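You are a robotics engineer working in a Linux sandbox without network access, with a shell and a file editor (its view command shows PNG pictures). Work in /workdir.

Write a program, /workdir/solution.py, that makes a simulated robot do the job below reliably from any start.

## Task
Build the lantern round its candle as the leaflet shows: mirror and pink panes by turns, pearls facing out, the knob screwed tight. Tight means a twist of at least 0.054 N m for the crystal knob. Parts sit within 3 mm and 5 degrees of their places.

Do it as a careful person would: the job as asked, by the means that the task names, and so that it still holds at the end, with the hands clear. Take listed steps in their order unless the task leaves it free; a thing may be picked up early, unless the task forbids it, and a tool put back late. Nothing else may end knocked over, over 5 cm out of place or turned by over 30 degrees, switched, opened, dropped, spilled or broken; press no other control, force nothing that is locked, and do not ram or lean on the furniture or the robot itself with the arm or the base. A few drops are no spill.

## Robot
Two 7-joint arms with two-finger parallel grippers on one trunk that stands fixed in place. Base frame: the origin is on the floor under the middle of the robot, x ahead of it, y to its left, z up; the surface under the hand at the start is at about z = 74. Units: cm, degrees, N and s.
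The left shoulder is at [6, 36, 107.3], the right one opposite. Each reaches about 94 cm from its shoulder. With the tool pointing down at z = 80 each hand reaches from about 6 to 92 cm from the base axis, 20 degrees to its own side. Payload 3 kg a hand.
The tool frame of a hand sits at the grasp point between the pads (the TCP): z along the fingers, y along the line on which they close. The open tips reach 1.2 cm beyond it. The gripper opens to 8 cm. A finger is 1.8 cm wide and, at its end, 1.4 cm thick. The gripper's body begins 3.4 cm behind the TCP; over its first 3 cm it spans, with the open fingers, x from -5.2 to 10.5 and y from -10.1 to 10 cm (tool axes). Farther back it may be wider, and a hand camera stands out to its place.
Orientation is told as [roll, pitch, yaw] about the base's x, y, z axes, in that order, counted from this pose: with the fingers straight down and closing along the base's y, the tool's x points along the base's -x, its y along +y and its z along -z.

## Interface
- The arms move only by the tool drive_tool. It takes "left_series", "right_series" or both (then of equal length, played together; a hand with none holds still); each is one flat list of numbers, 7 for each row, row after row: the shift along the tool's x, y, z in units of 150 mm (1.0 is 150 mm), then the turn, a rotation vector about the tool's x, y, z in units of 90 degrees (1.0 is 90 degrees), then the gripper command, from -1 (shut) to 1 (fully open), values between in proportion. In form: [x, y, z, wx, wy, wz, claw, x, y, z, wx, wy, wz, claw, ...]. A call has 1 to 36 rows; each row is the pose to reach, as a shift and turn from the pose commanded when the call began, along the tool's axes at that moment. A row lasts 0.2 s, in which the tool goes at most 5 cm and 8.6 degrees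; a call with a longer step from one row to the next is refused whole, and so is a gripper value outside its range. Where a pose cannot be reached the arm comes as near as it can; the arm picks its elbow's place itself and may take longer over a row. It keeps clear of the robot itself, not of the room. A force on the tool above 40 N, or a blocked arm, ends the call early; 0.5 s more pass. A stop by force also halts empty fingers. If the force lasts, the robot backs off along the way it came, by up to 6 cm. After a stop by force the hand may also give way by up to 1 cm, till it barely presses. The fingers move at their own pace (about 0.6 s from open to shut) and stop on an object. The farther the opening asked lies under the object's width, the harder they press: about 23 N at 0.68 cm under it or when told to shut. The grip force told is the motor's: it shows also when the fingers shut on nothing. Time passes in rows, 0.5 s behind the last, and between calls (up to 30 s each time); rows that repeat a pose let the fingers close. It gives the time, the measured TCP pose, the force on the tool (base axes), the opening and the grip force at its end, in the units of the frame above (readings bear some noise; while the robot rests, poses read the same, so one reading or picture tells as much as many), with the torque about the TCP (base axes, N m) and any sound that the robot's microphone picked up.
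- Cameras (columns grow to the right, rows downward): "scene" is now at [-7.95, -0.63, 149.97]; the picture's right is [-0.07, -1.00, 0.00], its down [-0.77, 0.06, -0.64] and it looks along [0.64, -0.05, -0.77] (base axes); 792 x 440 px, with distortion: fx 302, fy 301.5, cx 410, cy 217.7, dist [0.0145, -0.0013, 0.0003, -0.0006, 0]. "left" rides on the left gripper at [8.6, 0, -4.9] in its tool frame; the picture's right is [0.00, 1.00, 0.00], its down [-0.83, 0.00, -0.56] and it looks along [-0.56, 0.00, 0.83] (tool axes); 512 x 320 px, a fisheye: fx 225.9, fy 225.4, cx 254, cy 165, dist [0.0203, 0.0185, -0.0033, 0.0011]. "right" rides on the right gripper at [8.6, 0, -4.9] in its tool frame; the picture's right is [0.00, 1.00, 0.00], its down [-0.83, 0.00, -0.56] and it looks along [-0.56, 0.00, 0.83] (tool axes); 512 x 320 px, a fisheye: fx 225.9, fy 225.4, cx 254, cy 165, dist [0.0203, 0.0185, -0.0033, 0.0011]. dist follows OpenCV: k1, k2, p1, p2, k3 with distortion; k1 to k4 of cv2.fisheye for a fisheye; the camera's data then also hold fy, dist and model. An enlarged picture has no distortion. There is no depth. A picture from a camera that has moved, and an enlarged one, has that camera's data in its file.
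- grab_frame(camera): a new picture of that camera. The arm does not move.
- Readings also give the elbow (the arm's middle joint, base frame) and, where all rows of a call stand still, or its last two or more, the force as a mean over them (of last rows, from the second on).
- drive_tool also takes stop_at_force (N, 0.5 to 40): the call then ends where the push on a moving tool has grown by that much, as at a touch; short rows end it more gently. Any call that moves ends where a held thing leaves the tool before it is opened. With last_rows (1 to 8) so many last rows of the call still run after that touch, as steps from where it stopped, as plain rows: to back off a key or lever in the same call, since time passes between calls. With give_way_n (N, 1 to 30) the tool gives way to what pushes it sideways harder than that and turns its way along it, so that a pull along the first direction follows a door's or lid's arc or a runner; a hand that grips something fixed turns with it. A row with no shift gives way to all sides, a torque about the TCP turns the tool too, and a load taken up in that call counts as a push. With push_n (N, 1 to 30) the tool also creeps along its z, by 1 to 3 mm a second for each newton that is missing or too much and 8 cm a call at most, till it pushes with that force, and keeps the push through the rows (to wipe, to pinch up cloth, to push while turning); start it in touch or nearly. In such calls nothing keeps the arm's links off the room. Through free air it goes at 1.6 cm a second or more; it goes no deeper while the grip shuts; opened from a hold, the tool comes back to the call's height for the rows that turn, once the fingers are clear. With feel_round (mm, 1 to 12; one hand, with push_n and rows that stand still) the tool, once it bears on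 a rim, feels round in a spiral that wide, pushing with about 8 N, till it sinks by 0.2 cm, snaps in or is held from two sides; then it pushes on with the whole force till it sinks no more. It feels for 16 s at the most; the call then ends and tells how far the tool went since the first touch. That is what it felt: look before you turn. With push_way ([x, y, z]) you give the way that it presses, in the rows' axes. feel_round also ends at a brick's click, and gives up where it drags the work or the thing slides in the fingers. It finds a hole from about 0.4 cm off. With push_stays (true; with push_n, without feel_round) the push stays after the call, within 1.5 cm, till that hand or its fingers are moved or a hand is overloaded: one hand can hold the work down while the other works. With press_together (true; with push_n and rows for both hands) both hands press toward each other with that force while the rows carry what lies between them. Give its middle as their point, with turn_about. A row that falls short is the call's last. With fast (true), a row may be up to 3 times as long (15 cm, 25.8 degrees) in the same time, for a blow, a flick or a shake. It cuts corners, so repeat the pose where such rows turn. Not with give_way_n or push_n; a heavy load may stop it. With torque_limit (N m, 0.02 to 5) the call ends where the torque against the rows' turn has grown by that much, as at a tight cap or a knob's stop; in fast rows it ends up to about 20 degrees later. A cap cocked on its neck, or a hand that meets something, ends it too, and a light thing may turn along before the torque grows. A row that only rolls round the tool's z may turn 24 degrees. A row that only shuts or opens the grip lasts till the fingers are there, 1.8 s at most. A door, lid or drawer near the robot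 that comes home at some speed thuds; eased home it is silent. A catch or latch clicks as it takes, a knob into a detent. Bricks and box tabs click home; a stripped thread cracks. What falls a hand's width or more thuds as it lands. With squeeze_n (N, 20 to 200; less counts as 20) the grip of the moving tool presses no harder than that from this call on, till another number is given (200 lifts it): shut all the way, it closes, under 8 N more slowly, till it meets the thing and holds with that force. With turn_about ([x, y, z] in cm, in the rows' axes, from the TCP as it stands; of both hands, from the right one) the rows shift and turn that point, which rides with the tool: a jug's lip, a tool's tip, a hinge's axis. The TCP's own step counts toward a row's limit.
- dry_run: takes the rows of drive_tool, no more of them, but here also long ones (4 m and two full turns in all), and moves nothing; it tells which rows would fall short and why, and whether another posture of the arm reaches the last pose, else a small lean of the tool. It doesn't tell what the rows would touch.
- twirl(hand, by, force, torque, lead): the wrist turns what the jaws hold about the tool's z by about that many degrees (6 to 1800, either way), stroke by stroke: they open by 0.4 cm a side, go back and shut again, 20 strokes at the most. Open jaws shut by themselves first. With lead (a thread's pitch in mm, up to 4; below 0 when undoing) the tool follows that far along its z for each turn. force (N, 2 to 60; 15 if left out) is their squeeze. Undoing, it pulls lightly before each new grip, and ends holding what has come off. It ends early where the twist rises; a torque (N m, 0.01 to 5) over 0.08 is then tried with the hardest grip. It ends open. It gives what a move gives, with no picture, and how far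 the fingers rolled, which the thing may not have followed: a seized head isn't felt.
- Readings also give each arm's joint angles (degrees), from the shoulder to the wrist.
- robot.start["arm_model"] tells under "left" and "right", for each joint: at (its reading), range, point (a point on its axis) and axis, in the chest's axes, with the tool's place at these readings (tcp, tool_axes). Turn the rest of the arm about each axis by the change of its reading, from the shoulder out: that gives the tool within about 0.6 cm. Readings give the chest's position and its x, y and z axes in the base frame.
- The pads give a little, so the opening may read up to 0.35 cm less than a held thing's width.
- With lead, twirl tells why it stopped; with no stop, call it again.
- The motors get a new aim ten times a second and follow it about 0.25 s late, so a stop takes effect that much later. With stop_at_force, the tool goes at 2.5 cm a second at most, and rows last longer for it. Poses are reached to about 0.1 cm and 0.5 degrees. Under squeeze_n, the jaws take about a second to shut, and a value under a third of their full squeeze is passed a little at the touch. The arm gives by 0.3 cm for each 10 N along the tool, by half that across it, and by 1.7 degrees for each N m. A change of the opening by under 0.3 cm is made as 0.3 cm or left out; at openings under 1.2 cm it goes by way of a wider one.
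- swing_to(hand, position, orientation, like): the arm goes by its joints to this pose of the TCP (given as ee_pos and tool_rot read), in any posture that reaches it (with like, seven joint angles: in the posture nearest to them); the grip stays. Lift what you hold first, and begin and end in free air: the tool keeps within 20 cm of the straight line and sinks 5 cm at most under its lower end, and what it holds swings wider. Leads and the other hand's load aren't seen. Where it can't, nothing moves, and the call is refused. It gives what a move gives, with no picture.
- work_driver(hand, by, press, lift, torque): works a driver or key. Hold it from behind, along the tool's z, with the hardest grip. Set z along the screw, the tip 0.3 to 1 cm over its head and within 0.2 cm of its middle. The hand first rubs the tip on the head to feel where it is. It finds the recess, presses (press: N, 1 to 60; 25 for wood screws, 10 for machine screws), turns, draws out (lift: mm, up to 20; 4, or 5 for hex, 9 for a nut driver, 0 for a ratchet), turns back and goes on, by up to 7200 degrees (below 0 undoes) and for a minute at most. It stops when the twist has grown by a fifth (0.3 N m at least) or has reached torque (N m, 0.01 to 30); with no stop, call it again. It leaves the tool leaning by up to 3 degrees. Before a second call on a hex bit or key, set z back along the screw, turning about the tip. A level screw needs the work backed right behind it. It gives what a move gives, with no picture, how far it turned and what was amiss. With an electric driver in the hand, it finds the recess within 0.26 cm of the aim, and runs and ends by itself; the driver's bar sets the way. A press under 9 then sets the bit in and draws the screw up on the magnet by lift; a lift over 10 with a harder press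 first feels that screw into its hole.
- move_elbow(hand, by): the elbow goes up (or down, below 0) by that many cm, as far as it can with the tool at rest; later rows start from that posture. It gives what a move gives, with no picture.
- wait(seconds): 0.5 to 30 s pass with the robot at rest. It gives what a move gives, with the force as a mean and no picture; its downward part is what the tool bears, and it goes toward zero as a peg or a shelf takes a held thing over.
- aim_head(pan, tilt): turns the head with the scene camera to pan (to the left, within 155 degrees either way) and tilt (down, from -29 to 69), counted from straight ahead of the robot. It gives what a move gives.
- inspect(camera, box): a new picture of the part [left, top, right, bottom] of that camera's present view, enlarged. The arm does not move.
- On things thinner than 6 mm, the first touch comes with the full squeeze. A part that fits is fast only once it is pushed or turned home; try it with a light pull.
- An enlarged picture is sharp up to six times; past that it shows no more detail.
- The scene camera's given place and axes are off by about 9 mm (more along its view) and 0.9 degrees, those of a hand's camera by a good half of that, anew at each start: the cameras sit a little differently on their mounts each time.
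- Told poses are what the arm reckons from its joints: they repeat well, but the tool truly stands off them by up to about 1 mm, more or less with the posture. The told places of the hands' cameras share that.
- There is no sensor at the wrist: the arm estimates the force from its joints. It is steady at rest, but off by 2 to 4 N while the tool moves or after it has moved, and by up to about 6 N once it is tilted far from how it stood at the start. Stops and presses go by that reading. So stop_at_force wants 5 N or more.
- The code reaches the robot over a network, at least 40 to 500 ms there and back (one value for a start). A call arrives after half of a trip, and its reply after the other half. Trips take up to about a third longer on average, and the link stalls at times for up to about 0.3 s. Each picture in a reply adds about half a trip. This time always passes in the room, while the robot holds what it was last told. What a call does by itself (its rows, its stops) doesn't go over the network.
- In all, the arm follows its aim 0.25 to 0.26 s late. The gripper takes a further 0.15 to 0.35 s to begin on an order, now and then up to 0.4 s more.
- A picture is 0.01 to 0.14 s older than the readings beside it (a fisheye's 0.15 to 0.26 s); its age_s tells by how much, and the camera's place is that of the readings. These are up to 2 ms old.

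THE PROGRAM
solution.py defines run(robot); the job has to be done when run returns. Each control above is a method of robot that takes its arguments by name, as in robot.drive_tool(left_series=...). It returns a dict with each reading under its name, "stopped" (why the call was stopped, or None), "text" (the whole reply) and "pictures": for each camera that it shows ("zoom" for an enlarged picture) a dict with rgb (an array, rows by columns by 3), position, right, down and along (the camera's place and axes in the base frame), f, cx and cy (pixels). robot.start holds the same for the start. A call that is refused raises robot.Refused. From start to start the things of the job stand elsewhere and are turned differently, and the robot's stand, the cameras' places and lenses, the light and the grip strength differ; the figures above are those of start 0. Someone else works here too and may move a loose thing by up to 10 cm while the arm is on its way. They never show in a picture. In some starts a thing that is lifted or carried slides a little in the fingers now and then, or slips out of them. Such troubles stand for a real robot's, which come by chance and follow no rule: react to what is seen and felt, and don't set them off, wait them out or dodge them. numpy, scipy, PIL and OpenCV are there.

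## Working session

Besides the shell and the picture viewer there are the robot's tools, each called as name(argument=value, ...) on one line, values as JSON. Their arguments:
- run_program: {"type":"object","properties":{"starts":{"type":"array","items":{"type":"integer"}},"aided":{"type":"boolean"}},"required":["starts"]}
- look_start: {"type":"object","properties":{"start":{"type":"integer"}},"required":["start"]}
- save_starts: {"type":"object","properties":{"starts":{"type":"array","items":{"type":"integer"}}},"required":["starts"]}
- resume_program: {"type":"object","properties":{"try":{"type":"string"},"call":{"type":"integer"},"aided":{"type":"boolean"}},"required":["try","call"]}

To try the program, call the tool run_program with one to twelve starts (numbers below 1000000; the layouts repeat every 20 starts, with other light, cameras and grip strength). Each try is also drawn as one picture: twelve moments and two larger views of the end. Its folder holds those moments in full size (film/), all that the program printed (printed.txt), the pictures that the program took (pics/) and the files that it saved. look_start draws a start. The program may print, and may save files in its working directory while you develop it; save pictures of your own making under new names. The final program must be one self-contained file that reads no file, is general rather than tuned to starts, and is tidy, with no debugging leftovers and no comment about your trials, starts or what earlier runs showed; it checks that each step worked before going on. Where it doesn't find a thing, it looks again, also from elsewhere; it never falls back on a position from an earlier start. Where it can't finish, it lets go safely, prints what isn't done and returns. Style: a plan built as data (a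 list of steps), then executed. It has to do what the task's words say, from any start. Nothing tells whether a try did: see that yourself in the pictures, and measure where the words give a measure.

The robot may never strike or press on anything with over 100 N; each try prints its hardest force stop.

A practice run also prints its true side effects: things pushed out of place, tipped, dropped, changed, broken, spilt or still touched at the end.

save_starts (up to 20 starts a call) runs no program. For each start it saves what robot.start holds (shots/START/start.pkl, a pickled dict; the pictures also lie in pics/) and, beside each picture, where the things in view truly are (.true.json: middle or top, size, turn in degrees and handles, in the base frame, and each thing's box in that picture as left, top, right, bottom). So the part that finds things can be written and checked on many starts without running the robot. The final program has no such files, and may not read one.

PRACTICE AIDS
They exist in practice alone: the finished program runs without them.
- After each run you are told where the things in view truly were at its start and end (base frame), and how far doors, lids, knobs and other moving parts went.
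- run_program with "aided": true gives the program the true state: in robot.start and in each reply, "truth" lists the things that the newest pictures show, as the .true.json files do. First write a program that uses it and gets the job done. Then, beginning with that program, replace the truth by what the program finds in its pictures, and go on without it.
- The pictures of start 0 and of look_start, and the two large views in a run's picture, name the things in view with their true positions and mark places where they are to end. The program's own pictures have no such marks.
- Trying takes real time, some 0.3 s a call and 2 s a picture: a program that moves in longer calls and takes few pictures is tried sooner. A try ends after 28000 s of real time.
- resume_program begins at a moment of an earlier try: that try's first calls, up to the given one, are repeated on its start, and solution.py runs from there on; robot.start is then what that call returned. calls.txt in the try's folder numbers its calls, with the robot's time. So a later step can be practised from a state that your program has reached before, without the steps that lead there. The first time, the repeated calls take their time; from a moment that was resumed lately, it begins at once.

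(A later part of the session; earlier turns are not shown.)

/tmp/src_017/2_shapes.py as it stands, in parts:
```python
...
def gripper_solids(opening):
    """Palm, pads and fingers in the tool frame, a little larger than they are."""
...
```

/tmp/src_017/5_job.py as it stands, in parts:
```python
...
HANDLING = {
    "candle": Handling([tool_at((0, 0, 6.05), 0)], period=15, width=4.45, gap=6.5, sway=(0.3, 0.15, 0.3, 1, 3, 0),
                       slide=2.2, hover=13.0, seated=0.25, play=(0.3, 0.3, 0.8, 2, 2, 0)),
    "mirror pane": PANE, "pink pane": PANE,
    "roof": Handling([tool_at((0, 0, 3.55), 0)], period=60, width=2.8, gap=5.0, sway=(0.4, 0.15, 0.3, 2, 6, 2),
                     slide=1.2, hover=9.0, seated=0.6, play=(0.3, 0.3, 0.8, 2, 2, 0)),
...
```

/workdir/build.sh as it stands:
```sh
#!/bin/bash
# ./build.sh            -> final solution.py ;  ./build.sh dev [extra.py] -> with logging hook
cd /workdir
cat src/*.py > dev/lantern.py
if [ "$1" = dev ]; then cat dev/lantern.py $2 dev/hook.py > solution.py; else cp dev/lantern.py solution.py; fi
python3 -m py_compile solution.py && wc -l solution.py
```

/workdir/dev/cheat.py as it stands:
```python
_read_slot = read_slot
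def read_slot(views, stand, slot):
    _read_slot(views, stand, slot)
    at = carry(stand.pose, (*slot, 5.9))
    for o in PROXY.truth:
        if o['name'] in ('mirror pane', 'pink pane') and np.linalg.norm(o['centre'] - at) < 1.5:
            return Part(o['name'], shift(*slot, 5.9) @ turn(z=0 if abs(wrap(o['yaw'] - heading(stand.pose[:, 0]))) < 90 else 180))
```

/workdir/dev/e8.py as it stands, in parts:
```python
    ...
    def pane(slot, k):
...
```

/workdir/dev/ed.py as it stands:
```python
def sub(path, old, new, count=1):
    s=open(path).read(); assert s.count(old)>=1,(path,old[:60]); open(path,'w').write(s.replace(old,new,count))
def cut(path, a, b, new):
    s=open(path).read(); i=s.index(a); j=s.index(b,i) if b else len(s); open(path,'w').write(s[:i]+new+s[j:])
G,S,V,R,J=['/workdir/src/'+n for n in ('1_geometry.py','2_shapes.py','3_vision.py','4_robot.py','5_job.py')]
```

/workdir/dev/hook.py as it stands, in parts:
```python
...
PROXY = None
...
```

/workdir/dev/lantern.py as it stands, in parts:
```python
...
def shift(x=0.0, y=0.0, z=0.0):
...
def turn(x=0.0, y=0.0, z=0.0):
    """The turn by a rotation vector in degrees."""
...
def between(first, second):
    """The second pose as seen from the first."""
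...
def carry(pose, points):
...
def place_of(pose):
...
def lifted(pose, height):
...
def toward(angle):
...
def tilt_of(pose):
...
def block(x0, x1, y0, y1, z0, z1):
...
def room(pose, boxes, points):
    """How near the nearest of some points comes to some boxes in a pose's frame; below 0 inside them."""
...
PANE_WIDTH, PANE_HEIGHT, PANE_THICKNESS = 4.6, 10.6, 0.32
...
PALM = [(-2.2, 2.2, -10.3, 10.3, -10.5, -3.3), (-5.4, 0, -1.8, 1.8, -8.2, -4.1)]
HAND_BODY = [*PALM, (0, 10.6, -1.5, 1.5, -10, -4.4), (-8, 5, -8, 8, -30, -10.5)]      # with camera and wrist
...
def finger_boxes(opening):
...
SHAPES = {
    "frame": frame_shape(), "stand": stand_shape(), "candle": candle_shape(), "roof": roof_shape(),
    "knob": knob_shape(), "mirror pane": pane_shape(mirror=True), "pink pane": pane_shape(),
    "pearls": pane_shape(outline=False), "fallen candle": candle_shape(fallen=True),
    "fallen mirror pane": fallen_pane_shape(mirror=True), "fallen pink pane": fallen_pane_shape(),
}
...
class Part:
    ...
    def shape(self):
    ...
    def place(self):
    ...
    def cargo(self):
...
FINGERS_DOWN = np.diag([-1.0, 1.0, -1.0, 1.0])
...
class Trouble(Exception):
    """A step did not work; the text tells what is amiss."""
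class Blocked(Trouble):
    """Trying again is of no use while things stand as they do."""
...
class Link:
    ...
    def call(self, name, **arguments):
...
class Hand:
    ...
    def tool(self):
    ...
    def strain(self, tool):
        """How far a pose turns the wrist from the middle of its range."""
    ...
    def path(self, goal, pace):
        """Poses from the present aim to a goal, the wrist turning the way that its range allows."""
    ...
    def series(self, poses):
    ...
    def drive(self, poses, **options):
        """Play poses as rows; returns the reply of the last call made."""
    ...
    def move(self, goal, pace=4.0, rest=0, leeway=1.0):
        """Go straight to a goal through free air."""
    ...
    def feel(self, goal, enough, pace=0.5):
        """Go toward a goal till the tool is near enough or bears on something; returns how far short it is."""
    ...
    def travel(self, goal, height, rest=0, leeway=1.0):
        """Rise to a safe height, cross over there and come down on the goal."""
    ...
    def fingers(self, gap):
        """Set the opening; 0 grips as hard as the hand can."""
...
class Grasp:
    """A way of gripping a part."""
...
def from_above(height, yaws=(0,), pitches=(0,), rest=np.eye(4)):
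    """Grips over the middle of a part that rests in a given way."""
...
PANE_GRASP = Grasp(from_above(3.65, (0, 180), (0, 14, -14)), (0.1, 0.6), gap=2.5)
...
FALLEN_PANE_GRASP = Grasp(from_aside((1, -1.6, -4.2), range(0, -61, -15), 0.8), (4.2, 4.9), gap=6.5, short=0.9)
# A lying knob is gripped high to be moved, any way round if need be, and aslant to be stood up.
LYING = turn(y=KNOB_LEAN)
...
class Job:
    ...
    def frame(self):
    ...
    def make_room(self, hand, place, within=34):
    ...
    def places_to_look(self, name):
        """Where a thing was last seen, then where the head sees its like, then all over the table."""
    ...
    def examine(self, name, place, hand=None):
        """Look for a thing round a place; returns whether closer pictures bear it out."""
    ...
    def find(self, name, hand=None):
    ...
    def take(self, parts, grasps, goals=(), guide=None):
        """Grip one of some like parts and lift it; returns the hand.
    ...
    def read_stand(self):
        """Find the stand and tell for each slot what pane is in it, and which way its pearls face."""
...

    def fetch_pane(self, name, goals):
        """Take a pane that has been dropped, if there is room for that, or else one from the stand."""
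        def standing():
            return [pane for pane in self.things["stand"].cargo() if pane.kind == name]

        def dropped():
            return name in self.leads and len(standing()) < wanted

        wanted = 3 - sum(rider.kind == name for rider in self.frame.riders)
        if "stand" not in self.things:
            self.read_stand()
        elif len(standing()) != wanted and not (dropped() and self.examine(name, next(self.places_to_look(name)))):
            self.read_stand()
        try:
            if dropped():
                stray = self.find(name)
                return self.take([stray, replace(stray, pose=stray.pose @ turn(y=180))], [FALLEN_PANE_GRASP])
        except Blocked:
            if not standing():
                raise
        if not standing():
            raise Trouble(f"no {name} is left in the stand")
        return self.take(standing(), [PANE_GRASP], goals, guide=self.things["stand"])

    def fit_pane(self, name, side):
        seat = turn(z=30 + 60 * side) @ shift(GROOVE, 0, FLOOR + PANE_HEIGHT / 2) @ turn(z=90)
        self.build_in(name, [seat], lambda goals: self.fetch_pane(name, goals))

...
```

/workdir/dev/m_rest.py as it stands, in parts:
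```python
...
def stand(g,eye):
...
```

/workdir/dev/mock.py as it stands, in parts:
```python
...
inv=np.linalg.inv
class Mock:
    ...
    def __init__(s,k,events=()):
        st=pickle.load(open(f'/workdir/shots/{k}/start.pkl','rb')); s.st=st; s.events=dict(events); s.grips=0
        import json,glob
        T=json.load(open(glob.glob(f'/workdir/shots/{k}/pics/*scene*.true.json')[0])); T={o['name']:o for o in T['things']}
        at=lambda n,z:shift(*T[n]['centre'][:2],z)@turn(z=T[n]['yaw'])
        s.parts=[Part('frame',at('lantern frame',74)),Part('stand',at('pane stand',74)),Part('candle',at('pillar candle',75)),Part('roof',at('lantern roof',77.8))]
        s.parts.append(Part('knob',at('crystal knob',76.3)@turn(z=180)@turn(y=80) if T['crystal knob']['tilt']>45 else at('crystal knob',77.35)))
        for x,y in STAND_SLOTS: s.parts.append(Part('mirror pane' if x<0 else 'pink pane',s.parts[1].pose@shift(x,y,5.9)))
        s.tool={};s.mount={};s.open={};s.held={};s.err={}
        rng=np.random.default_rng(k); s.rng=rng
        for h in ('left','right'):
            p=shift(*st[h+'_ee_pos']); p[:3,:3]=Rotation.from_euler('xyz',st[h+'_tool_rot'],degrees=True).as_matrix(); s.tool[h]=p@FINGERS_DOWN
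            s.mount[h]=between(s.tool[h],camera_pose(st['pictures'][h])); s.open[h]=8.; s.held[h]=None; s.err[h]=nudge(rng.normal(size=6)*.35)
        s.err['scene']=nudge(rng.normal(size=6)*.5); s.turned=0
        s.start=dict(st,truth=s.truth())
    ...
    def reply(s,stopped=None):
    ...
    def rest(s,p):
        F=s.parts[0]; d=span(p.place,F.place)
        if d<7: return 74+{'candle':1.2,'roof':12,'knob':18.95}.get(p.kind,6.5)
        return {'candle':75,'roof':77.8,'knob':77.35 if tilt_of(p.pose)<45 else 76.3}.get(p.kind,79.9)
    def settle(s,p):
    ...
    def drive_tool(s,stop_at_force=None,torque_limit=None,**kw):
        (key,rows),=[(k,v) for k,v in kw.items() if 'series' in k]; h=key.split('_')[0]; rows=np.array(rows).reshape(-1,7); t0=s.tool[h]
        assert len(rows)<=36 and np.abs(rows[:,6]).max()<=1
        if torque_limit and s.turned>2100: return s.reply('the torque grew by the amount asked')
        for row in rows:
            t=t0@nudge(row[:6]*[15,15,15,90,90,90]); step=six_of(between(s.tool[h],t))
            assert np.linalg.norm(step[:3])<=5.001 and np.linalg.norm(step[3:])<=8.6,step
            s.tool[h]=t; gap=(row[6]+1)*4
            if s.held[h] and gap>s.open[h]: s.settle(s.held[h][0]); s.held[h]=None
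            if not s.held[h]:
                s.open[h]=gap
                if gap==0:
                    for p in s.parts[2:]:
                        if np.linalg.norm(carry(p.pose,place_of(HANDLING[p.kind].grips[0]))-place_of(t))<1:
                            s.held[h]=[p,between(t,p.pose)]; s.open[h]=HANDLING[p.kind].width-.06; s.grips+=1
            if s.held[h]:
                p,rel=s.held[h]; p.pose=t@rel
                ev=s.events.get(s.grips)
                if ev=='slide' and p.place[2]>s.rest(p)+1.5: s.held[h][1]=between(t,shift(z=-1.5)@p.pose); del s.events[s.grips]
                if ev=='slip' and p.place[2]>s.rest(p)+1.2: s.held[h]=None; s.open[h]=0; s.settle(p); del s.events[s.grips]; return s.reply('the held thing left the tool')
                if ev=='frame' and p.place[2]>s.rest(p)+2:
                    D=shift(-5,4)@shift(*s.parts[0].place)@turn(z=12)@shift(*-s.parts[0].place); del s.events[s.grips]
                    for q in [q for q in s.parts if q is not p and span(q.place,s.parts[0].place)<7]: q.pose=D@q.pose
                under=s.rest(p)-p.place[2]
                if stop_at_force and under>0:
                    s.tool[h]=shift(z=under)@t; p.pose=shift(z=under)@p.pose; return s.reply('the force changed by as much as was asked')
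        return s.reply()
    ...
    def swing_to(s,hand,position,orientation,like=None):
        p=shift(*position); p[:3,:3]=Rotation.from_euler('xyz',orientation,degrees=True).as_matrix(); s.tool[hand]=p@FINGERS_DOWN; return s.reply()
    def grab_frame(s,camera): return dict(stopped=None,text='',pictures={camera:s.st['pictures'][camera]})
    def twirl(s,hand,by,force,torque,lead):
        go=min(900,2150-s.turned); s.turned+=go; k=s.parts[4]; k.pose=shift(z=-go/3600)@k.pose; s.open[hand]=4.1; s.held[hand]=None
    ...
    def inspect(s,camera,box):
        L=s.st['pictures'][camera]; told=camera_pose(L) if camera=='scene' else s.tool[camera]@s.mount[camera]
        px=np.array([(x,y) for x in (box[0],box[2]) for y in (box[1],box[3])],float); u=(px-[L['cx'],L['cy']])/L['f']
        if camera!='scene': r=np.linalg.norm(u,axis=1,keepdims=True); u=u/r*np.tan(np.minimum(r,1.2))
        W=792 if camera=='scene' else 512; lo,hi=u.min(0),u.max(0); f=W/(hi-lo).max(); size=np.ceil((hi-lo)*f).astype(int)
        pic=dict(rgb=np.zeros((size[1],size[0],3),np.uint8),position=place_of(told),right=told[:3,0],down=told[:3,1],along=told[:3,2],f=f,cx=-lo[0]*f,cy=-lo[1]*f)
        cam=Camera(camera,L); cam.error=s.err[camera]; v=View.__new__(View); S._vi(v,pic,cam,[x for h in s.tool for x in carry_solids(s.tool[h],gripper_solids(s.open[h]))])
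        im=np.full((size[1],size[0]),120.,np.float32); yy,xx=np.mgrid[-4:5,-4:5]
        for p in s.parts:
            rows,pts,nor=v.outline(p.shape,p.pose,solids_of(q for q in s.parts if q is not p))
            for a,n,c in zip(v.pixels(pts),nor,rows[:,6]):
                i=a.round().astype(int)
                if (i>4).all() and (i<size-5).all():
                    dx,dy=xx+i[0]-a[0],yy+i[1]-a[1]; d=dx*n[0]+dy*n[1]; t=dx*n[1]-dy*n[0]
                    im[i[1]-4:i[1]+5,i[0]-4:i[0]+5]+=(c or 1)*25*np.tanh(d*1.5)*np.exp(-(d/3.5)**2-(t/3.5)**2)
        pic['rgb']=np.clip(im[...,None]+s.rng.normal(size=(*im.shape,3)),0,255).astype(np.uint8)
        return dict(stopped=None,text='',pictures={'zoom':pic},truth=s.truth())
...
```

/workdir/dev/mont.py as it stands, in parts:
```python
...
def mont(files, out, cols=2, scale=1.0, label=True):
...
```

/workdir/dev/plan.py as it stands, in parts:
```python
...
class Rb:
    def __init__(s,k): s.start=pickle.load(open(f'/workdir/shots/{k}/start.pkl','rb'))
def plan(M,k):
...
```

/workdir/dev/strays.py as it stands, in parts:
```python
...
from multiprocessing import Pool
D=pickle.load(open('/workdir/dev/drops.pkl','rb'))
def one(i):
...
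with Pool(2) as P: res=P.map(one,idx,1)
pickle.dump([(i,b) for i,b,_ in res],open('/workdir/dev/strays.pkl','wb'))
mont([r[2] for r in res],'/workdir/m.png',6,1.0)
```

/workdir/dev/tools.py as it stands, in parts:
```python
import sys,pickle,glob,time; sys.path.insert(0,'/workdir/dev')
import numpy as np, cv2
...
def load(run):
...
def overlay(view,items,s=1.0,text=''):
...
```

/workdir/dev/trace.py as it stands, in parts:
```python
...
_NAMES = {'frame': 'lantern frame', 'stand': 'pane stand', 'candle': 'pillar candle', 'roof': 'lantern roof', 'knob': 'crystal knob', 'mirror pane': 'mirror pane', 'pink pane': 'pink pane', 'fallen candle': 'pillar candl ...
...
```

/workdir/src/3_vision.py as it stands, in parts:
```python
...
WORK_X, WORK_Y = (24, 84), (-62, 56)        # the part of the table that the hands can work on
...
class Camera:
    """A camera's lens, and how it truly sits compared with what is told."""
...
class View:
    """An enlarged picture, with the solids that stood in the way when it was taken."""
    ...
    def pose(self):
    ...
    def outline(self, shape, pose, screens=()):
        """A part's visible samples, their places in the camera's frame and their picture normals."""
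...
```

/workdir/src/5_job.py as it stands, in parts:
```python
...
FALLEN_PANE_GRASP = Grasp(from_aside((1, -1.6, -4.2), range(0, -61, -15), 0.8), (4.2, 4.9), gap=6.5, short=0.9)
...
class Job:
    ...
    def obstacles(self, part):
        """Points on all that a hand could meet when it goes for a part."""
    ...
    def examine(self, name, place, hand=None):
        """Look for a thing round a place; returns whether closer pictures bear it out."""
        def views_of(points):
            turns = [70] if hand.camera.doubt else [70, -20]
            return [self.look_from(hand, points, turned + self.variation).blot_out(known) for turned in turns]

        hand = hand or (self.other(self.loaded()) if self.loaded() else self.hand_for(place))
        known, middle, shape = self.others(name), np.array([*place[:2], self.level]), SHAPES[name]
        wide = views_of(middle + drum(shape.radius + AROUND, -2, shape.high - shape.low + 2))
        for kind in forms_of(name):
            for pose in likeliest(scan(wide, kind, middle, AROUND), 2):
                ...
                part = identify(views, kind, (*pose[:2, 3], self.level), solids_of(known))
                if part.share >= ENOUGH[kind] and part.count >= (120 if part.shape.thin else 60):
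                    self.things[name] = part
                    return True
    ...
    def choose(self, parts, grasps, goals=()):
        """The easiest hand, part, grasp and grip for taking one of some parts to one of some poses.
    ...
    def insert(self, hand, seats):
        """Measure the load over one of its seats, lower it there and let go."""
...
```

View /workdir/m.png

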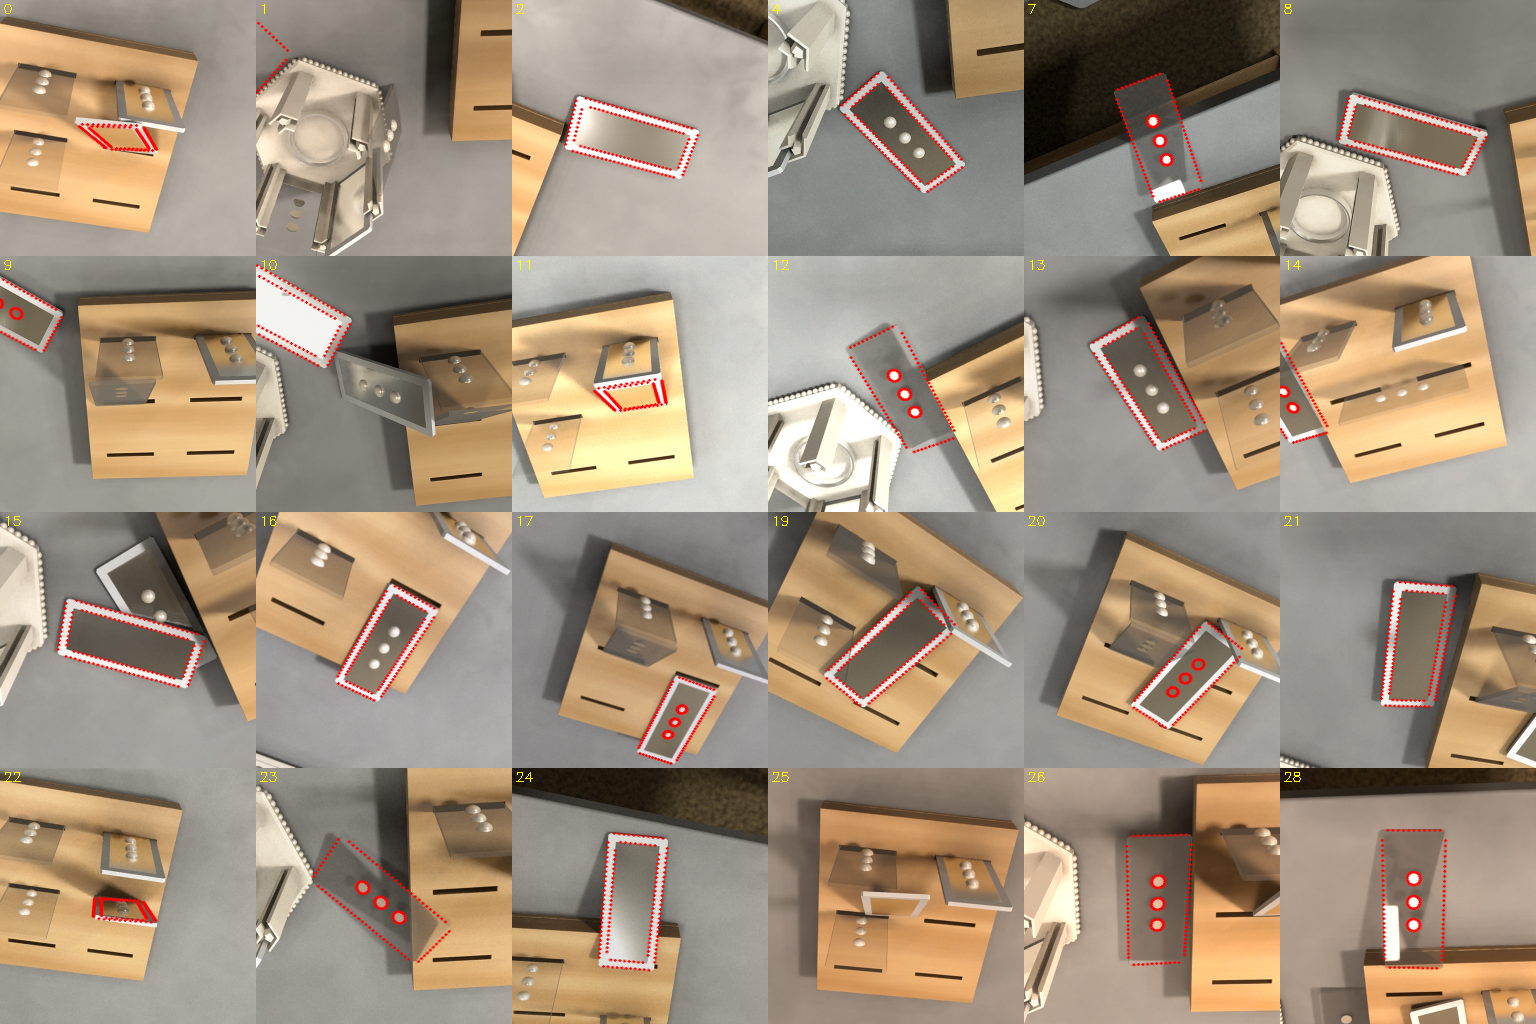

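```bash
cd /workdir; sed -i 's/part.count >= (120 if part.shape.thin else 60)/part.count >= (100 if part.shape.thin else 60)/' src/5_job.py; ./build.sh dev dev/trace.py; cat > dev/reach.py <<'EOF'
import sys,os; sys.path.insert(0,'/workdir/dev')
from tools import *
D=pickle.load(open('/workdir/dev/drops.pkl','rb')); R=pickle.load(open('/workdir/dev/strays.pkl','rb'))
class Rb:
    def __init__(s,k): s.start=pickle.load(open(f'/workdir/shots/{k}/start.pkl','rb'))
for i,best in R:
    run,n,pics,things,level,at,o=D[i]
    p=min(best,key=lambda p:np.linalg.norm(p.place-o['centre']))
    if np.linalg.norm(p.place-o['centre'])>1: print(i,'not found'); continue
    txt=''
    for empty in (False,True):
        job=Job(Rb(0)); job.level=level; job.things={t.kind:replace(t,riders=() if empty and t.kind=='stand' else t.riders) for t in things}
        try:
            hand,part,grasp,grip=job.choose([p,replace(p,pose=p.pose@turn(y=180))],[FALLEN_PANE_GRASP]); t=part.pose@grip
            k=[j for j,g in enumerate(grasp.tools) if g is grip][0]; near=job.obstacles(p)
            txt+=f'| {hand.side} along {(1,-1.6,-4.2)[k//5]} pitch {-15*(k%5)} lean {180-tilt_of(t):.0f} strain {hand.strain(t):.0f} body {room(t,HAND_BODY,near):.1f} fingers {room(t,finger_boxes(6.5),near):.1f} '
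        except Blocked: txt+='| BLOCKED '
    print(i,o['name'][:4],o['tilt'],f'z {p.place[2]-level:.1f}',txt)
EOF
python3 dev/reach.py
```

```text
1677 solution.py
0 mirr 39 z 6.5 | BLOCKED | left along -4.2 pitch -60 lean 13 strain 74 body 7.8 fingers 4.2 
1 not found
2 mirr 90 z 0.5 | BLOCKED | BLOCKED 
4 mirr 90 z 0.2 | left along -4.2 pitch 0 lean 0 strain 73 body 1.3 fingers 2.1 | left along -4.2 pitch 0 lean 0 strain 73 body 1.3 fingers 2.1 
7 pink 105 z 0.5 | left along 1 pitch -15 lean 3 strain 89 body 2.6 fingers 5.9 | left along 1 pitch -15 lean 3 strain 89 body 2.6 fingers 5.9 
8 mirr 90 z 0.6 | BLOCKED | BLOCKED 
9 pink 37 z 6.9 | left along -1.6 pitch -45 lean 9 strain 75 body 0.3 fingers 0.9 | left along -4.2 pitch -60 lean 8 strain 77 body 4.5 fingers 5.6 
10 not found
11 mirr 36 z 7.4 | left along -4.2 pitch -60 lean 6 strain 81 body 3.3 fingers 0.5 | left along 1 pitch -60 lean 6 strain 79 body 7.0 fingers 2.8 
12 pink 90 z 0.7 | BLOCKED | BLOCKED 
13 mirr 90 z 0.1 | BLOCKED | BLOCKED 
14 not found
15 mirr 85 z 0.7 | left along 1 pitch 0 lean 5 strain 33 body -0.8 fingers 1.3 | left along -1.6 pitch 0 lean 5 strain 36 body 0.7 fingers 0.0 
16 mirr 90 z 2.7 | left along 1 pitch 0 lean 0 strain 41 body 1.6 fingers -0.6 | left along -4.2 pitch 0 lean 0 strain 40 body 3.9 fingers -0.7 
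17 pink 37 z 6.7 | left along -1.6 pitch -45 lean 9 strain 47 body 0.7 fingers 0.9 | left along -1.6 pitch -60 lean 8 strain 47 body 8.1 fingers 3.7 
19 mirr 90 z 3.1 | left along -4.2 pitch -15 lean 15 strain 153 body 0.8 fingers -0.2 | left along -4.2 pitch 0 lean 0 strain 22 body 4.3 fingers -0.3 
20 pink 37 z 6.8 | left along -1.6 pitch -45 lean 9 strain 44 body 0.8 fingers 0.9 | left along -1.6 pitch -60 lean 8 strain 44 body 8.2 fingers 3.8 
21 mirr 90 z 0.6 | BLOCKED | BLOCKED 
22 mirr 17 z 7.1 | left along -4.2 pitch -60 lean 13 strain 65 body 3.1 fingers 0.7 | left along -4.2 pitch -60 lean 13 strain 65 body 9.5 fingers 6.0 
23 pink 75 z 1.8 | left along -4.2 pitch -15 lean 8 strain 58 body 0.6 fingers 0.1 | left along -4.2 pitch -15 lean 8 strain 58 body 2.2 fingers 0.1 
24 mirr 109 z 1.8 | left along 1 pitch -15 lean 4 strain 116 body 2.3 fingers 2.4 | left along -4.2 pitch -15 lean 4 strain 118 body 4.4 fingers -0.1 
25 mirr 34 z 7.4 | left along -1.6 pitch -60 lean 4 strain 67 body 1.0 fingers 0.2 | left along -4.2 pitch -60 lean 4 strain 68 body 5.2 fingers 7.0 
26 pink 90 z 0.3 | BLOCKED | BLOCKED 
28 pink 104 z 1.3 | left along -4.2 pitch -15 lean 3 strain 112 body 3.3 fingers 0.0 | left along -4.2 pitch -15 lean 3 strain 112 body 3.3 fingers 0.0 
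```

```bash
cd /workdir; cat > /tmp/e.py <<'EOF'
import sys; sys.path.insert(0,'dev')
from ed import *
M='/workdir/dev/mock.py'
sub(M,"at('pillar candle',75))","at('pillar candle',78.575))")
sub(M,"{'candle':1.2,'roof':12","{'candle':4.775,'roof':12")
sub(M,"        return {'candle':75,","        if tilt_of(p.pose)>45 and p.kind!='knob': return 77.25 if p.kind=='candle' else 74.16\n        return {'candle':78.575,")
sub(M,"if s.held[h] and gap>s.open[h]: s.settle(s.held[h][0]); s.held[h]=None","if s.held[h] and gap>s.open[h]:\n                p=s.held[h][0]; s.held[h]=None\n                if not any(s.held.values()): s.settle(p)")
cut(M,"                        if np.linalg.norm(carry(p.pose,place_of(HANDLING","            if s.held[h]:\n                p,rel","""                        x,y,z=place_of(between(p.pose,t))
                        if np.hypot(x,y)<1.5 and p.shape.low<z<p.shape.high:
                            w={'candle':4.45,'roof':2.8,'knob':2.7}.get(p.kind,4.6 if abs(p.pose[:3,0]@t[:3,1])>.7 else .3)
                            s.held[h]=[p,between(t,p.pose)]; s.open[h]=w-.06; s.grips+=1
""")
sub(M,"                if ev=='frame'","""                if ev=='drop' and p.place[2]>s.rest(p)+8:
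                    s.held[h]=None; s.open[h]=0; p.pose=shift(*p.place+[-3,14*np.sign(p.place[1]-s.parts[0].place[1]),0])@turn(z=s.rng.uniform(0,360))@turn(x=90); s.settle(p); del s.events[s.grips]; return s.reply('the held thing left the tool')
                if ev=='frame'""")
sub(M,"gripper_solids(s.open[h])","[block(*b) for b in (*PALM,*finger_boxes(s.open[h]))]")
sub(M,"if stop_at_force and under>0:","if stop_at_force and under>0.01:")
EOF
python3 /tmp/e.py; cat dev/trace.py dev/cheat.py > /tmp/x.py; ./build.sh dev /tmp/x.py; (OMP_NUM_THREADS=1 timeout 560 python3 dev/mock.py 0 1:drop 4:drop  > /tmp/m0.txt 2>&1 &  OMP_NUM_THREADS=1 timeout 560 python3 dev/mock.py 3 5:drop > /tmp/m3.txt 2>&1; wait); for k in 0 3; do cat /tmp/m$k.txt; grep -v '^   \[' /tmp/mock$k/out.txt; done
```

```text
1684 solution.py
Done: look the table over
Done: measure how the right camera sits
Done: measure how the left camera sits
  stand the candle in the ring: the right hand did not get to [ 43. -29.  98.]: the held thing left the tool
  the candle is not held as it should be
  stand the candle in the ring: the candle does not hang in the fingers as it should
  stand the candle in the ring: the candle does not hang in the fingers as it should
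  stand the candle in the ring: the candle does not hang in the fingers as it should
  stand the candle in the ring: the candle does not hang in the fingers as it should
Not done: stand the candle in the ring; slide a mirror pane into side 1; slide a mirror pane into side 5; slide a mirror pane into side 3; slide a pink pane into side 0; slide a pink pane into side 2; slide a pink pane into side 4; put the roof on; set the knob on the stud; screw the knob tight; take the hands away
candle [ -3.53 -37.99   3.25  85.26 -34.01 -34.01]
roof [  5.89 -16.71   3.8    0.     0.     8.  ]
knob [ -1.44 -34.88   2.3   77.52  50.34 -92.38]
mirror pane [-26.14  23.69   5.9   -0.    -0.   -90.  ]
pink pane [-26.14  15.69   5.9   -0.    -0.   -90.  ]
mirror pane [-20.14  23.69   5.9   -0.    -0.   -90.  ]
pink pane [-20.14  15.69   5.9   -0.    -0.   -90.  ]
mirror pane [-14.14  23.69   5.9   -0.    -0.   -90.  ]
pink pane [-14.14  15.69   5.9   -0.    -0.   -90.  ]
Done: look the table over
Done: measure how the right camera sits
Done: measure how the left camera sits
Done: stand the candle in the ring
Done: slide a mirror pane into side 1
Done: slide a mirror pane into side 5
Done: slide a mirror pane into side 3
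  slide a pink pane into side 0: the left hand did not get to [65. 25. 98.]: the held thing left the tool
  the pink pane is not held as it should be
Done: slide a pink pane into side 0
  slide a pink pane into side 2: the pink pane does not hang in the fingers as it should
  slide a pink pane into side 2: the pink pane does not hang in the fingers as it should
  slide a pink pane into side 2: the pink pane does not hang in the fingers as it should
  slide a pink pane into side 2: the pink pane does not hang in the fingers as it should
  slide a pink pane into side 2: the pink pane does not hang in the fingers as it should
Not done: slide a pink pane into side 2; slide a pink pane into side 4; put the roof on; set the knob on the stud; screw the knob tight; take the hands away
candle [ -0.    -0.     4.78  -0.01  -0.   112.99]
roof [16.73 14.75  3.8   0.   -0.   86.  ]
knob [ 32.27   3.68   2.3   74.95  52.48 -89.32]
mirror pane [ 0.  -4.8  6.5  0.   0.   0. ]
pink pane [-15.16 -13.73   5.9    0.    -0.    37.  ]
mirror pane [  4.16   2.4    6.5   -0.     0.01 120.01]
pink pane [ -0.     4.8    6.5   -0.04  -0.01 179.96]
mirror pane [  -4.16    2.4     6.5     0.01    0.   -119.98]
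pink pane [-33.8  -12.78   0.16  84.95  35.08  35.08]
```

```bash
cd /workdir; tail -32 /tmp/mock0/out.txt | cut -c1-200; echo; tail -42 /tmp/mock3/out.txt | cut -c1-200
```

```text
   [82] scan 0.3s: candle 0.18@55,-24 0.17@55,-24 0.16@57,-30
   [88] identify 0.3s: candle 0.19/226 err 15.75 20.71 0.99 yaw 0.0 tilt 0.0/90
   [94] identify 0.3s: candle 0.17/224 err 18.05 11.96 1.24 yaw 0.0 tilt 0.0/90
   [94] scan 1.3s: fallen candle 0.22@42,-42 0.21@57,-23 0.21@42,-42
   [100] identify 0.8s: fallen candle 0.96/222 err 1.43 0.65 -0.01 yaw 0.0 tilt 90.2/90
   [106] scan 0.5s: roof 0.54@57,-27 0.51@58,-27 0.14@51,-25
   [112] identify 1.1s: roof 1.00/444 err -0.00 0.00 -0.00 yaw 0.0 tilt 0.0/0
   [116] home_in 0.2s: fallen candle 1.00/112 err 1.43 0.65 -0.01 yaw 0.0 tilt 90.2/90
   [118] feel right x1 short 0.00 (enough 0.30) at [ 38.15 -43.93  77.15] t 0
   [130] home_in 0.4s: candle 0.02/195 err 0.63 52.27 4.18 yaw 0.0 tilt 35.7/90
   [130] home_in 0.1s: candle 0.02/195 err 0.63 52.27 4.18 yaw 0.0 tilt 35.7/90
  stand the candle in the ring: the candle does not hang in the fingers as it should
   [145] home_in 0.4s: candle 0.02/195 err 0.60 52.26 4.17 yaw 0.0 tilt 35.8/90
   [145] home_in 0.1s: candle 0.02/195 err 0.60 52.26 4.17 yaw 0.0 tilt 35.8/90
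  stand the candle in the ring: the candle does not hang in the fingers as it should
   [160] home_in 0.4s: candle 0.02/191 err 0.59 51.70 3.96 yaw 0.0 tilt 33.1/90
   [160] home_in 0.1s: candle 0.02/191 err 0.59 51.70 3.96 yaw 0.0 tilt 33.1/90
  stand the candle in the ring: the candle does not hang in the fingers as it should
   [175] home_in 0.4s: candle 0.02/203 err 0.54 52.15 3.62 yaw 0.0 tilt 41.7/90
   [175] home_in 0.1s: candle 0.02/203 err 0.54 52.15 3.62 yaw 0.0 tilt 41.7/90
  stand the candle in the ring: the candle does not hang in the fingers as it should
   [182] feel right x1 short 0.30 (enough 0.50) at [ 38.15 -43.93  77.15] t 0
Not done: stand the candle in the ring; slide a mirror pane into side 1; slide a mirror pane into side 5; slide a mirror pane into side 3; slide a pink pane into side 0; slide a pink pane into side 2;
candle [ -3.53 -37.99   3.25  85.26 -34.01 -34.01]
roof [  5.89 -16.71   3.8    0.     0.     8.  ]
knob [ -1.44 -34.88   2.3   77.52  50.34 -92.38]
mirror pane [-26.14  23.69   5.9   -0.    -0.   -90.  ]
pink pane [-26.14  15.69   5.9   -0.    -0.   -90.  ]
mirror pane [-20.14  23.69   5.9   -0.    -0.   -90.  ]
pink pane [-20.14  15.69   5.9   -0.    -0.   -90.  ]
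mirror pane [-14.14  23.69   5.9   -0.    -0.   -90.  ]
pink pane [-14.14  15.69   5.9   -0.    -0.   -90.  ]

  the pink pane is not held as it should be
   [220] scan 3.4s: fallen pink pane 0.23@61,37 0.21@61,38 0.21@60,38
   [226] identify 1.4s: fallen pink pane 0.98/230 err -0.00 0.00 0.01 yaw 90.0 tilt 89.8/90
   [232] scan 3.4s: fallen pink pane 0.55@62,39 0.51@62,39 0.19@50,30
   [238] identify 1.4s: fallen pink pane 0.99/230 err -0.00 0.00 0.02 yaw 90.0 tilt 89.9/90
   [242] home_in 0.2s: stand 0.98/219 err -0.00 -0.00 -0.00 yaw 0.0 tilt 0.0/0
   [244] feel left x1 short 0.00 (enough 0.30) at [58.83 23.49 83.55] t 0
   [255] fit_pair 1.0s: frame 0.99/838 err 0.00 -0.00 -0.00 yaw 0.0 tilt 0.0/0 | pink pane 0.98/454 err 0.00 -0.00 0.00 yaw 0.1 tilt 0.0/0
   [257] feel left x1 short 0.40 (enough 0.60) at [63.35  0.67 84.15] t 0
   [266] fit_pair 1.0s: frame 0.99/820 err 0.00 -0.00 -0.00 yaw 0.0 tilt 0.0/0 | pink pane 0.96/304 err 0.00 0.00 -0.00 yaw 0.1 tilt 0.0/0
Done: slide a pink pane into side 0
   [273] scan 3.3s: fallen pink pane 0.55@62,39 0.51@62,39 0.26@50,32
   [279] identify 1.3s: fallen pink pane 0.97/235 err -0.00 0.00 0.03 yaw 89.9 tilt 91.8/90
   [285] scan 3.3s: fallen pink pane 0.55@62,39 0.51@62,39 0.26@50,32
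   [291] identify 1.3s: fallen pink pane 0.97/235 err -0.00 0.00 0.03 yaw 89.9 tilt 91.7/90
   [295] feel left x1 short 0.00 (enough 0.70) at [65.64 40.16 74.52] t 0
   [307] home_in 0.4s: pink pane 0.11/409 err -19.76 -4.05 32.01 yaw 119.4 tilt 32.0/0
   [307] home_in 0.2s: pink pane 0.11/419 err -19.79 -4.03 31.59 yaw -59.6 tilt 28.8/0
  slide a pink pane into side 2: the pink pane does not hang in the fingers as it should
   [322] home_in 0.4s: pink pane 0.10/403 err -19.84 -3.92 31.78 yaw 118.5 tilt 32.2/0
   [322] home_in 0.2s: pink pane 0.11/418 err -19.79 -4.04 31.61 yaw -59.7 tilt 28.9/0
  slide a pink pane into side 2: the pink pane does not hang in the fingers as it should
   [337] home_in 0.4s: pink pane 0.11/410 err -19.66 -3.87 31.86 yaw 119.7 tilt 31.8/0
   [337] home_in 0.2s: pink pane 0.11/418 err -19.82 -4.00 31.52 yaw -59.6 tilt 28.9/0
  slide a pink pane into side 2: the pink pane does not hang in the fingers as it should
   [352] home_in 0.4s: pink pane 0.12/404 err -19.75 -4.08 32.06 yaw 119.3 tilt 31.7/0
   [352] home_in 0.2s: pink pane 0.11/420 err -19.79 -4.01 31.55 yaw -59.6 tilt 28.9/0
  slide a pink pane into side 2: the pink pane does not hang in the fingers as it should
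   [367] home_in 0.4s: pink pane 0.11/404 err -19.79 -4.03 31.96 yaw 119.1 tilt 31.8/0
   [367] home_in 0.2s: pink pane 0.11/418 err -19.79 -4.06 31.65 yaw -59.5 tilt 28.8/0
  slide a pink pane into side 2: the pink pane does not hang in the fingers as it should
   [374] feel left x1 short 0.30 (enough 0.50) at [65.64 40.16 74.52] t 0
Not done: slide a pink pane into side 2; slide a pink pane into side 4; put the roof on; set the knob on the stud; screw the knob tight; take the hands away
candle [ -0.    -0.     4.78  -0.01  -0.   112.99]
roof [16.73 14.75  3.8   0.   -0.   86.  ]
knob [ 32.27   3.68   2.3   74.95  52.48 -89.32]
mirror pane [ 0.  -4.8  6.5  0.   0.   0. ]
pink pane [-15.16 -13.73   5.9    0.    -0.    37.  ]
mirror pane [  4.16   2.4    6.5   -0.     0.01 120.01]
pink pane [ -0.     4.8    6.5   -0.04  -0.01 179.96]
mirror pane [  -4.16    2.4     6.5     0.01    0.   -119.98]
pink pane [-33.8  -12.78   0.16  84.95  35.08  35.08]
```

```bash
cd /workdir; cat > /tmp/e.py <<'EOF'
import sys; sys.path.insert(0,'dev')
from ed import *
M='/workdir/dev/mock.py'
sub(M,"s.tool[hand]=p@FINGERS_DOWN; return s.reply()","s.tool[hand]=p@FINGERS_DOWN\n        if s.held[hand]: s.held[hand][0].pose=s.tool[hand]@s.held[hand][1]\n        return s.reply()")
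sub(M,"rows,pts,nor=v.outline(p.shape,","rows,pts,nor=v.outline(SHAPES['fallen candle'] if p.kind=='candle' else p.shape,")
EOF
python3 /tmp/e.py; cp dev/x_drop.py dev/x_drop_old.py; cat > dev/x_drop.py <<'EOF'


# ================= experiment: open the fingers on the usual way, once in each step, to practise the recovery
_insert, _perform, _PENDING = Job.insert, perform, [False]
def _insert2(job, hand, seats):
    if _PENDING[0]:
        _PENDING[0] = False
        rng = np.random.default_rng(int(abs(job.frame.place[0]) * 1000) + PROXY.n)
        goal = lifted(min((job.frame.pose @ seat @ np.linalg.inv(hand.load.pose) for seat in seats), key=hand.strain), job.cruise)
        if rng.random() < 0.6:
            hand.move(lifted(hand.aim, job.cruise), leeway=5); poses = hand.path(goal, 4.0); k = rng.integers(len(poses)); phase = 'cross'
        else:
            poses = hand.path(lifted(hand.aim, job.cruise), 4.0); k = rng.integers(len(poses)); phase = 'rise'
        n = len(poses); poses = (poses + poses[-1:] * 3)[:min(k + 4, 20)]; k = min(k, 16)
        rows = np.array(hand.series(poses)[hand.side + '_series']).reshape(-1, 7); rows[k:, 6] = (hand.opening + 0.9) / 4 - 1
        hand.link.call('drive_tool', **{hand.side + '_series': [float(x) for x in rows.ravel()]})
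        hand.aim = hand.tool; hand.link.call('wait', seconds=1); hand.fingers(0)
        S = job.things.get('stand')
        print('DROP', phase, k, n, 'from', place_of(hand.tool), [(o['centre'], o['yaw'], o['tilt']) for o in PROXY.truth or () if o['name'] == _NAMES[hand.load.kind] and (o['tilt'] > 4 or 'pane' not in o['name'])])
        raise Trouble('let fall for practice')
    return _insert(job, hand, seats)
Job.insert = _insert2
def perform(job, step):
    _PENDING[0] = any(word in step.text for word in DROP) and step not in _DROPPED
    _DROPPED.append(step)
    return _perform(job, step)
_DROPPED = []
EOF
cat dev/trace.py dev/cheat.py > /tmp/x.py; ./build.sh dev /tmp/x.py; (OMP_NUM_THREADS=1 timeout 560 python3 dev/mock.py 0 1:drop 5:drop  > /tmp/m0.txt 2>&1 &  OMP_NUM_THREADS=1 timeout 560 python3 dev/mock.py 3 5:drop > /tmp/m3.txt 2>&1; wait); for k in 0 3; do cat /tmp/m$k.txt; grep -v '^   \[' /tmp/mock$k/out.txt; done
```

```text
1684 solution.py
Done: look the table over
Done: measure how the right camera sits
Done: measure how the left camera sits
  stand the candle in the ring: the right hand did not get to [ 43. -29.  98.]: the held thing left the tool
  the candle is not held as it should be
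Done: stand the candle in the ring
Done: slide a mirror pane into side 1
  slide a mirror pane into side 5: the left hand did not get to [48. 21. 98.]: the held thing left the tool
  the mirror pane is not held as it should be
Done: slide a mirror pane into side 5
Done: slide a mirror pane into side 3
Done: slide a pink pane into side 0
Done: slide a pink pane into side 2
Done: slide a pink pane into side 4
Done: put the roof on
Done: set the knob on the stud
Done: screw the knob tight
Done: take the hands away
candle [   0.     -0.      4.78   -0.02    0.03 -149.95]
roof [-0.    0.   12.   -0.02 -0.01 59.99]
knob [-0.    0.   18.35  0.    0.   22.  ]
mirror pane [  -4.14    2.4     6.5    -0.07   -0.07 -119.58]
pink pane [ -4.16  -2.4    6.5   -0.01   0.02 -60.04]
mirror pane [-0.   -4.8   6.5   0.   -0.   -0.01]
pink pane [ -0.     4.8    6.5    0.    -0.02 179.94]
mirror pane [  4.16   2.4    6.5   -0.01   0.01 119.96]
pink pane [ 4.16 -2.4   6.5  -0.01  0.01 59.95]
Done: look the table over
Done: measure how the right camera sits
Done: measure how the left camera sits
Done: stand the candle in the ring
Done: slide a mirror pane into side 1
Done: slide a mirror pane into side 5
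Done: slide a mirror pane into side 3
  slide a pink pane into side 0: the left hand did not get to [65. 25. 98.]: the held thing left the tool
  the pink pane is not held as it should be
Done: slide a pink pane into side 0
Done: slide a pink pane into side 2
Done: slide a pink pane into side 4
Done: put the roof on
Done: set the knob on the stud
Done: screw the knob tight
Done: take the hands away
candle [ -0.    -0.     4.78  -0.     0.   112.99]
roof [-0.    0.   12.   -0.01 -0.03 60.01]
knob [ -0.     0.    18.35   0.     0.   115.  ]
mirror pane [ 0.  -4.8  6.5  0.   0.   0. ]
pink pane [ 4.15 -2.4   6.5   0.01 -0.03 59.96]
mirror pane [  4.16   2.4    6.5   -0.     0.01 120.  ]
pink pane [ -0.     4.8    6.5   -0.04  -0.01 179.96]
mirror pane [  -4.16    2.4     6.5     0.02    0.01 -119.98]
pink pane [ -4.16  -2.4    6.5    0.01  -0.   -60.01]
```

```bash
cd /workdir; cat > /tmp/e.py <<'EOF'
import sys; sys.path.insert(0,'dev')
from ed import *
sub(J,'''# A lying knob is gripped high''','''PRESS_GRASP = Grasp(from_above(1.2 + PANE_THICKNESS / 2, range(0, 360, 15), (0, -18), turn(x=-90)), (0, 0), gap=0)
# A lying knob is gripped high''')
cut(J,'    def fetch_pane(','    def fit_pane(','''    def draw_out(self, stray):
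        """Slide a lying pane away from what is beside it, under the shut fingertips."""
        def freedom(way):
            path = [shift(*share * way) @ stray.pose for share in (0.2, 0.5, 1)]
            near_edge = max(0, WORK_X[0] + 14 - path[-1][0, 3])
            return sum(min(3, room(pose, [over], near)) for pose in path) - near_edge - 0.05 * path[-1][0, 3]

        near, over = self.obstacles(stray), (-PANE_WIDTH / 2, PANE_WIDTH / 2, -3, 0, -PANE_HEIGHT / 2, PANE_HEIGHT / 2)
        slide = shift(*max((5 * toward(angle) for angle in range(0, 360, 10)), key=freedom))
        hand, _, _, grip = self.choose([stray], [PRESS_GRASP], [slide @ stray.pose])
        self.make_room(hand, stray.place)
        hand.gap = 0
        hand.travel(shift(z=2.5) @ stray.pose @ grip, self.cruise)
        hand.feel(shift(z=-0.8) @ stray.pose @ grip, 0.2, pace=0.3)
        hand.drive(hand.path(slide @ hand.aim, 0.4), push_n=6)
        hand.aim = hand.tool
        hand.move(shift(z=3) @ hand.aim, pace=1.5)

    def take_stray(self, name):
        for _ in range(4):
            stray = self.find(name)
            try:
                return self.take([stray, replace(stray, pose=stray.pose @ turn(y=180))], [FALLEN_PANE_GRASP])
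            except Blocked:
                if tilt_of(stray.pose) < 60:
                    break
                self.draw_out(stray)
        raise Blocked(f"no hand can get at the fallen {name}")

    def fetch_pane(self, name, goals):
        """Take a pane that has been dropped, if there is room for that, or else one from the stand."""
        def standing():
            return [pane for pane in self.things["stand"].cargo() if pane.kind == name]

        def dropped():
            return name in self.leads and len(standing()) < wanted

        wanted = 3 - sum(rider.kind == name for rider in self.frame.riders)
        if "stand" not in self.things:
            self.read_stand()
        elif len(standing()) != wanted and not (dropped() and self.examine(name, next(self.places_to_look(name)))):
            self.read_stand()
        try:
            if dropped():
                return self.take_stray(name)
        except Blocked:
            if not standing():
                raise
        if not standing():
            raise Trouble(f"no {name} is left in the stand")
        return self.take(standing(), [PANE_GRASP], goals, guide=self.things["stand"])

''')
EOF
python3 /tmp/e.py; ./build.sh dev dev/trace.py; cat > /tmp/t.py <<'EOF'
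import sys,os; sys.path.insert(0,'/workdir/dev')
from tools import *
D=pickle.load(open('/workdir/dev/drops.pkl','rb')); R=dict(pickle.load(open('/workdir/dev/strays.pkl','rb')))
class Rb:
    def __init__(s,k): s.start=pickle.load(open(f'/workdir/shots/{k}/start.pkl','rb'))
class Done(Exception): pass
for i in (2,8,12,13,21,26):
    run,n,pics,things,level,at,o=D[i]; p=R[i][0]
    job=Job(Rb(0)); job.level=level; job.things={t.kind:t for t in things}
    ch=job.choose; got={}
    def spy(parts,grasps,goals=()):
        got['goal']=goals[0]; got['c']=ch(parts,grasps,goals); raise Done
    print(i,p.place,end=': ')
    for k in range(3):
        try: ch([p,replace(p,pose=p.pose@turn(y=180))],[FALLEN_PANE_GRASP]); print('free',end=''); break
        except Blocked: pass
        job.choose=spy
        try: job.draw_out(p)
        except Done: pass
        except Blocked: print('blocked',end=''); break
        h,_,_,g=got['c']; near=job.obstacles(p)
        print(place_of(got['goal'])-p.place,h.side,f'lean {180-tilt_of(p.pose@g):.0f} body {room(p.pose@g,HAND_BODY,near):.1f}/{room(got["goal"]@g,HAND_BODY,near):.1f}',end=' | '); p=replace(p,pose=got['goal'])
    print()
EOF
python3 /tmp/t.py
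```

```text
1706 solution.py
2 [45.04 32.46 74.56]: [-0.87  4.92  0.  ] left lean 10 body 3.5/5.3 | [-5.  0.  0.] left lean 10 body 5.3/6.8 | [-0.87  4.92  0.  ] left lean 10 body 6.7/10.6 | 
8 [52.65 10.84 74.61]: blocked
12 [44.05  8.98 74.82]: [-4.7  -1.71  0.  ] left lean 10 body 0.1/-1.4 | [-5.  0.  0.] left lean 9 body 0.8/1.5 | [-0.87  4.92  0.  ] left lean 17 body 4.2/3.3 | 
13 [60.58 11.85 74.28]: [ 4.92 -0.87  0.  ] left lean 0 body 0.8/0.5 | free
21 [35.79 16.81 74.72]: [ 2.5  -4.33  0.  ] left lean 9 body 0.3/1.2 | [-0.87 -4.92  0.  ] left lean 9 body 0.5/1.7 | [0.87 4.92 0.  ] left lean 9 body 1.7/0.5 | 
26 [56.4  10.69 74.48]: [ 4.33 -2.5   0.  ] left lean 8 body 0.3/0.7 | [5. 0. 0.] left lean 8 body 0.7/1.0 | [ 4.7  -1.71  0.  ] left lean 8 body 1.0/1.6 | 
```

```bash
cd /workdir; cat > /tmp/t.py <<'EOF'
import sys,os; sys.path.insert(0,'/workdir/dev')
from tools import *
D=pickle.load(open('/workdir/dev/drops.pkl','rb')); R=dict(pickle.load(open('/workdir/dev/strays.pkl','rb')))
ims=[]
for i in (2,12,21,26):
    run,n,pics,things,level,at,o=D[i]; p=R[i][0]; print(i,o,p.place,p.pose[2,:3])
    for q,e,sc,name in pics[1:]:
        c=Camera(name,q); c.error=e; c.doubt=0; v=View(q,c,sc); ims.append(overlay(v,[(p.shape,p.pose)],0.75,str(i)))
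mont(ims,'/workdir/m.png',4,1.0)
EOF
python3 /tmp/t.py
```

```text
2 {'name': 'mirror pane', 'centre': [45.1, 32.5, 74.3], 'size': [4.6, 0.7, 10.6], 'yaw': -177.0, 'tilt': 90, 'foot_top_z': [73.6, 75.1]} [45.04 32.46 74.56] [-0.17 -0.99  0.01]
12 {'name': 'pink pane', 'centre': [44.0, 9.0, 74.8], 'size': [4.6, 0.7, 10.6], 'yaw': 108.0, 'tilt': 90, 'foot_top_z': [74.0, 75.7]} [44.05  8.98 74.82] [ 0.16 -0.99 -0.03]
21 {'name': 'mirror pane', 'centre': [35.8, 16.8, 74.3], 'size': [4.6, 0.7, 10.6], 'yaw': -106.0, 'tilt': 90, 'foot_top_z': [73.6, 75.1]} [35.79 16.81 74.72] [-0.16 -0.99  0.  ]
26 {'name': 'pink pane', 'centre': [56.3, 10.6, 74.3], 'size': [4.6, 0.7, 10.6], 'yaw': -93.0, 'tilt': 90, 'foot_top_z': [73.6, 75.1]} [56.4  10.69 74.48] [-0.14 -0.99 -0.02]
```

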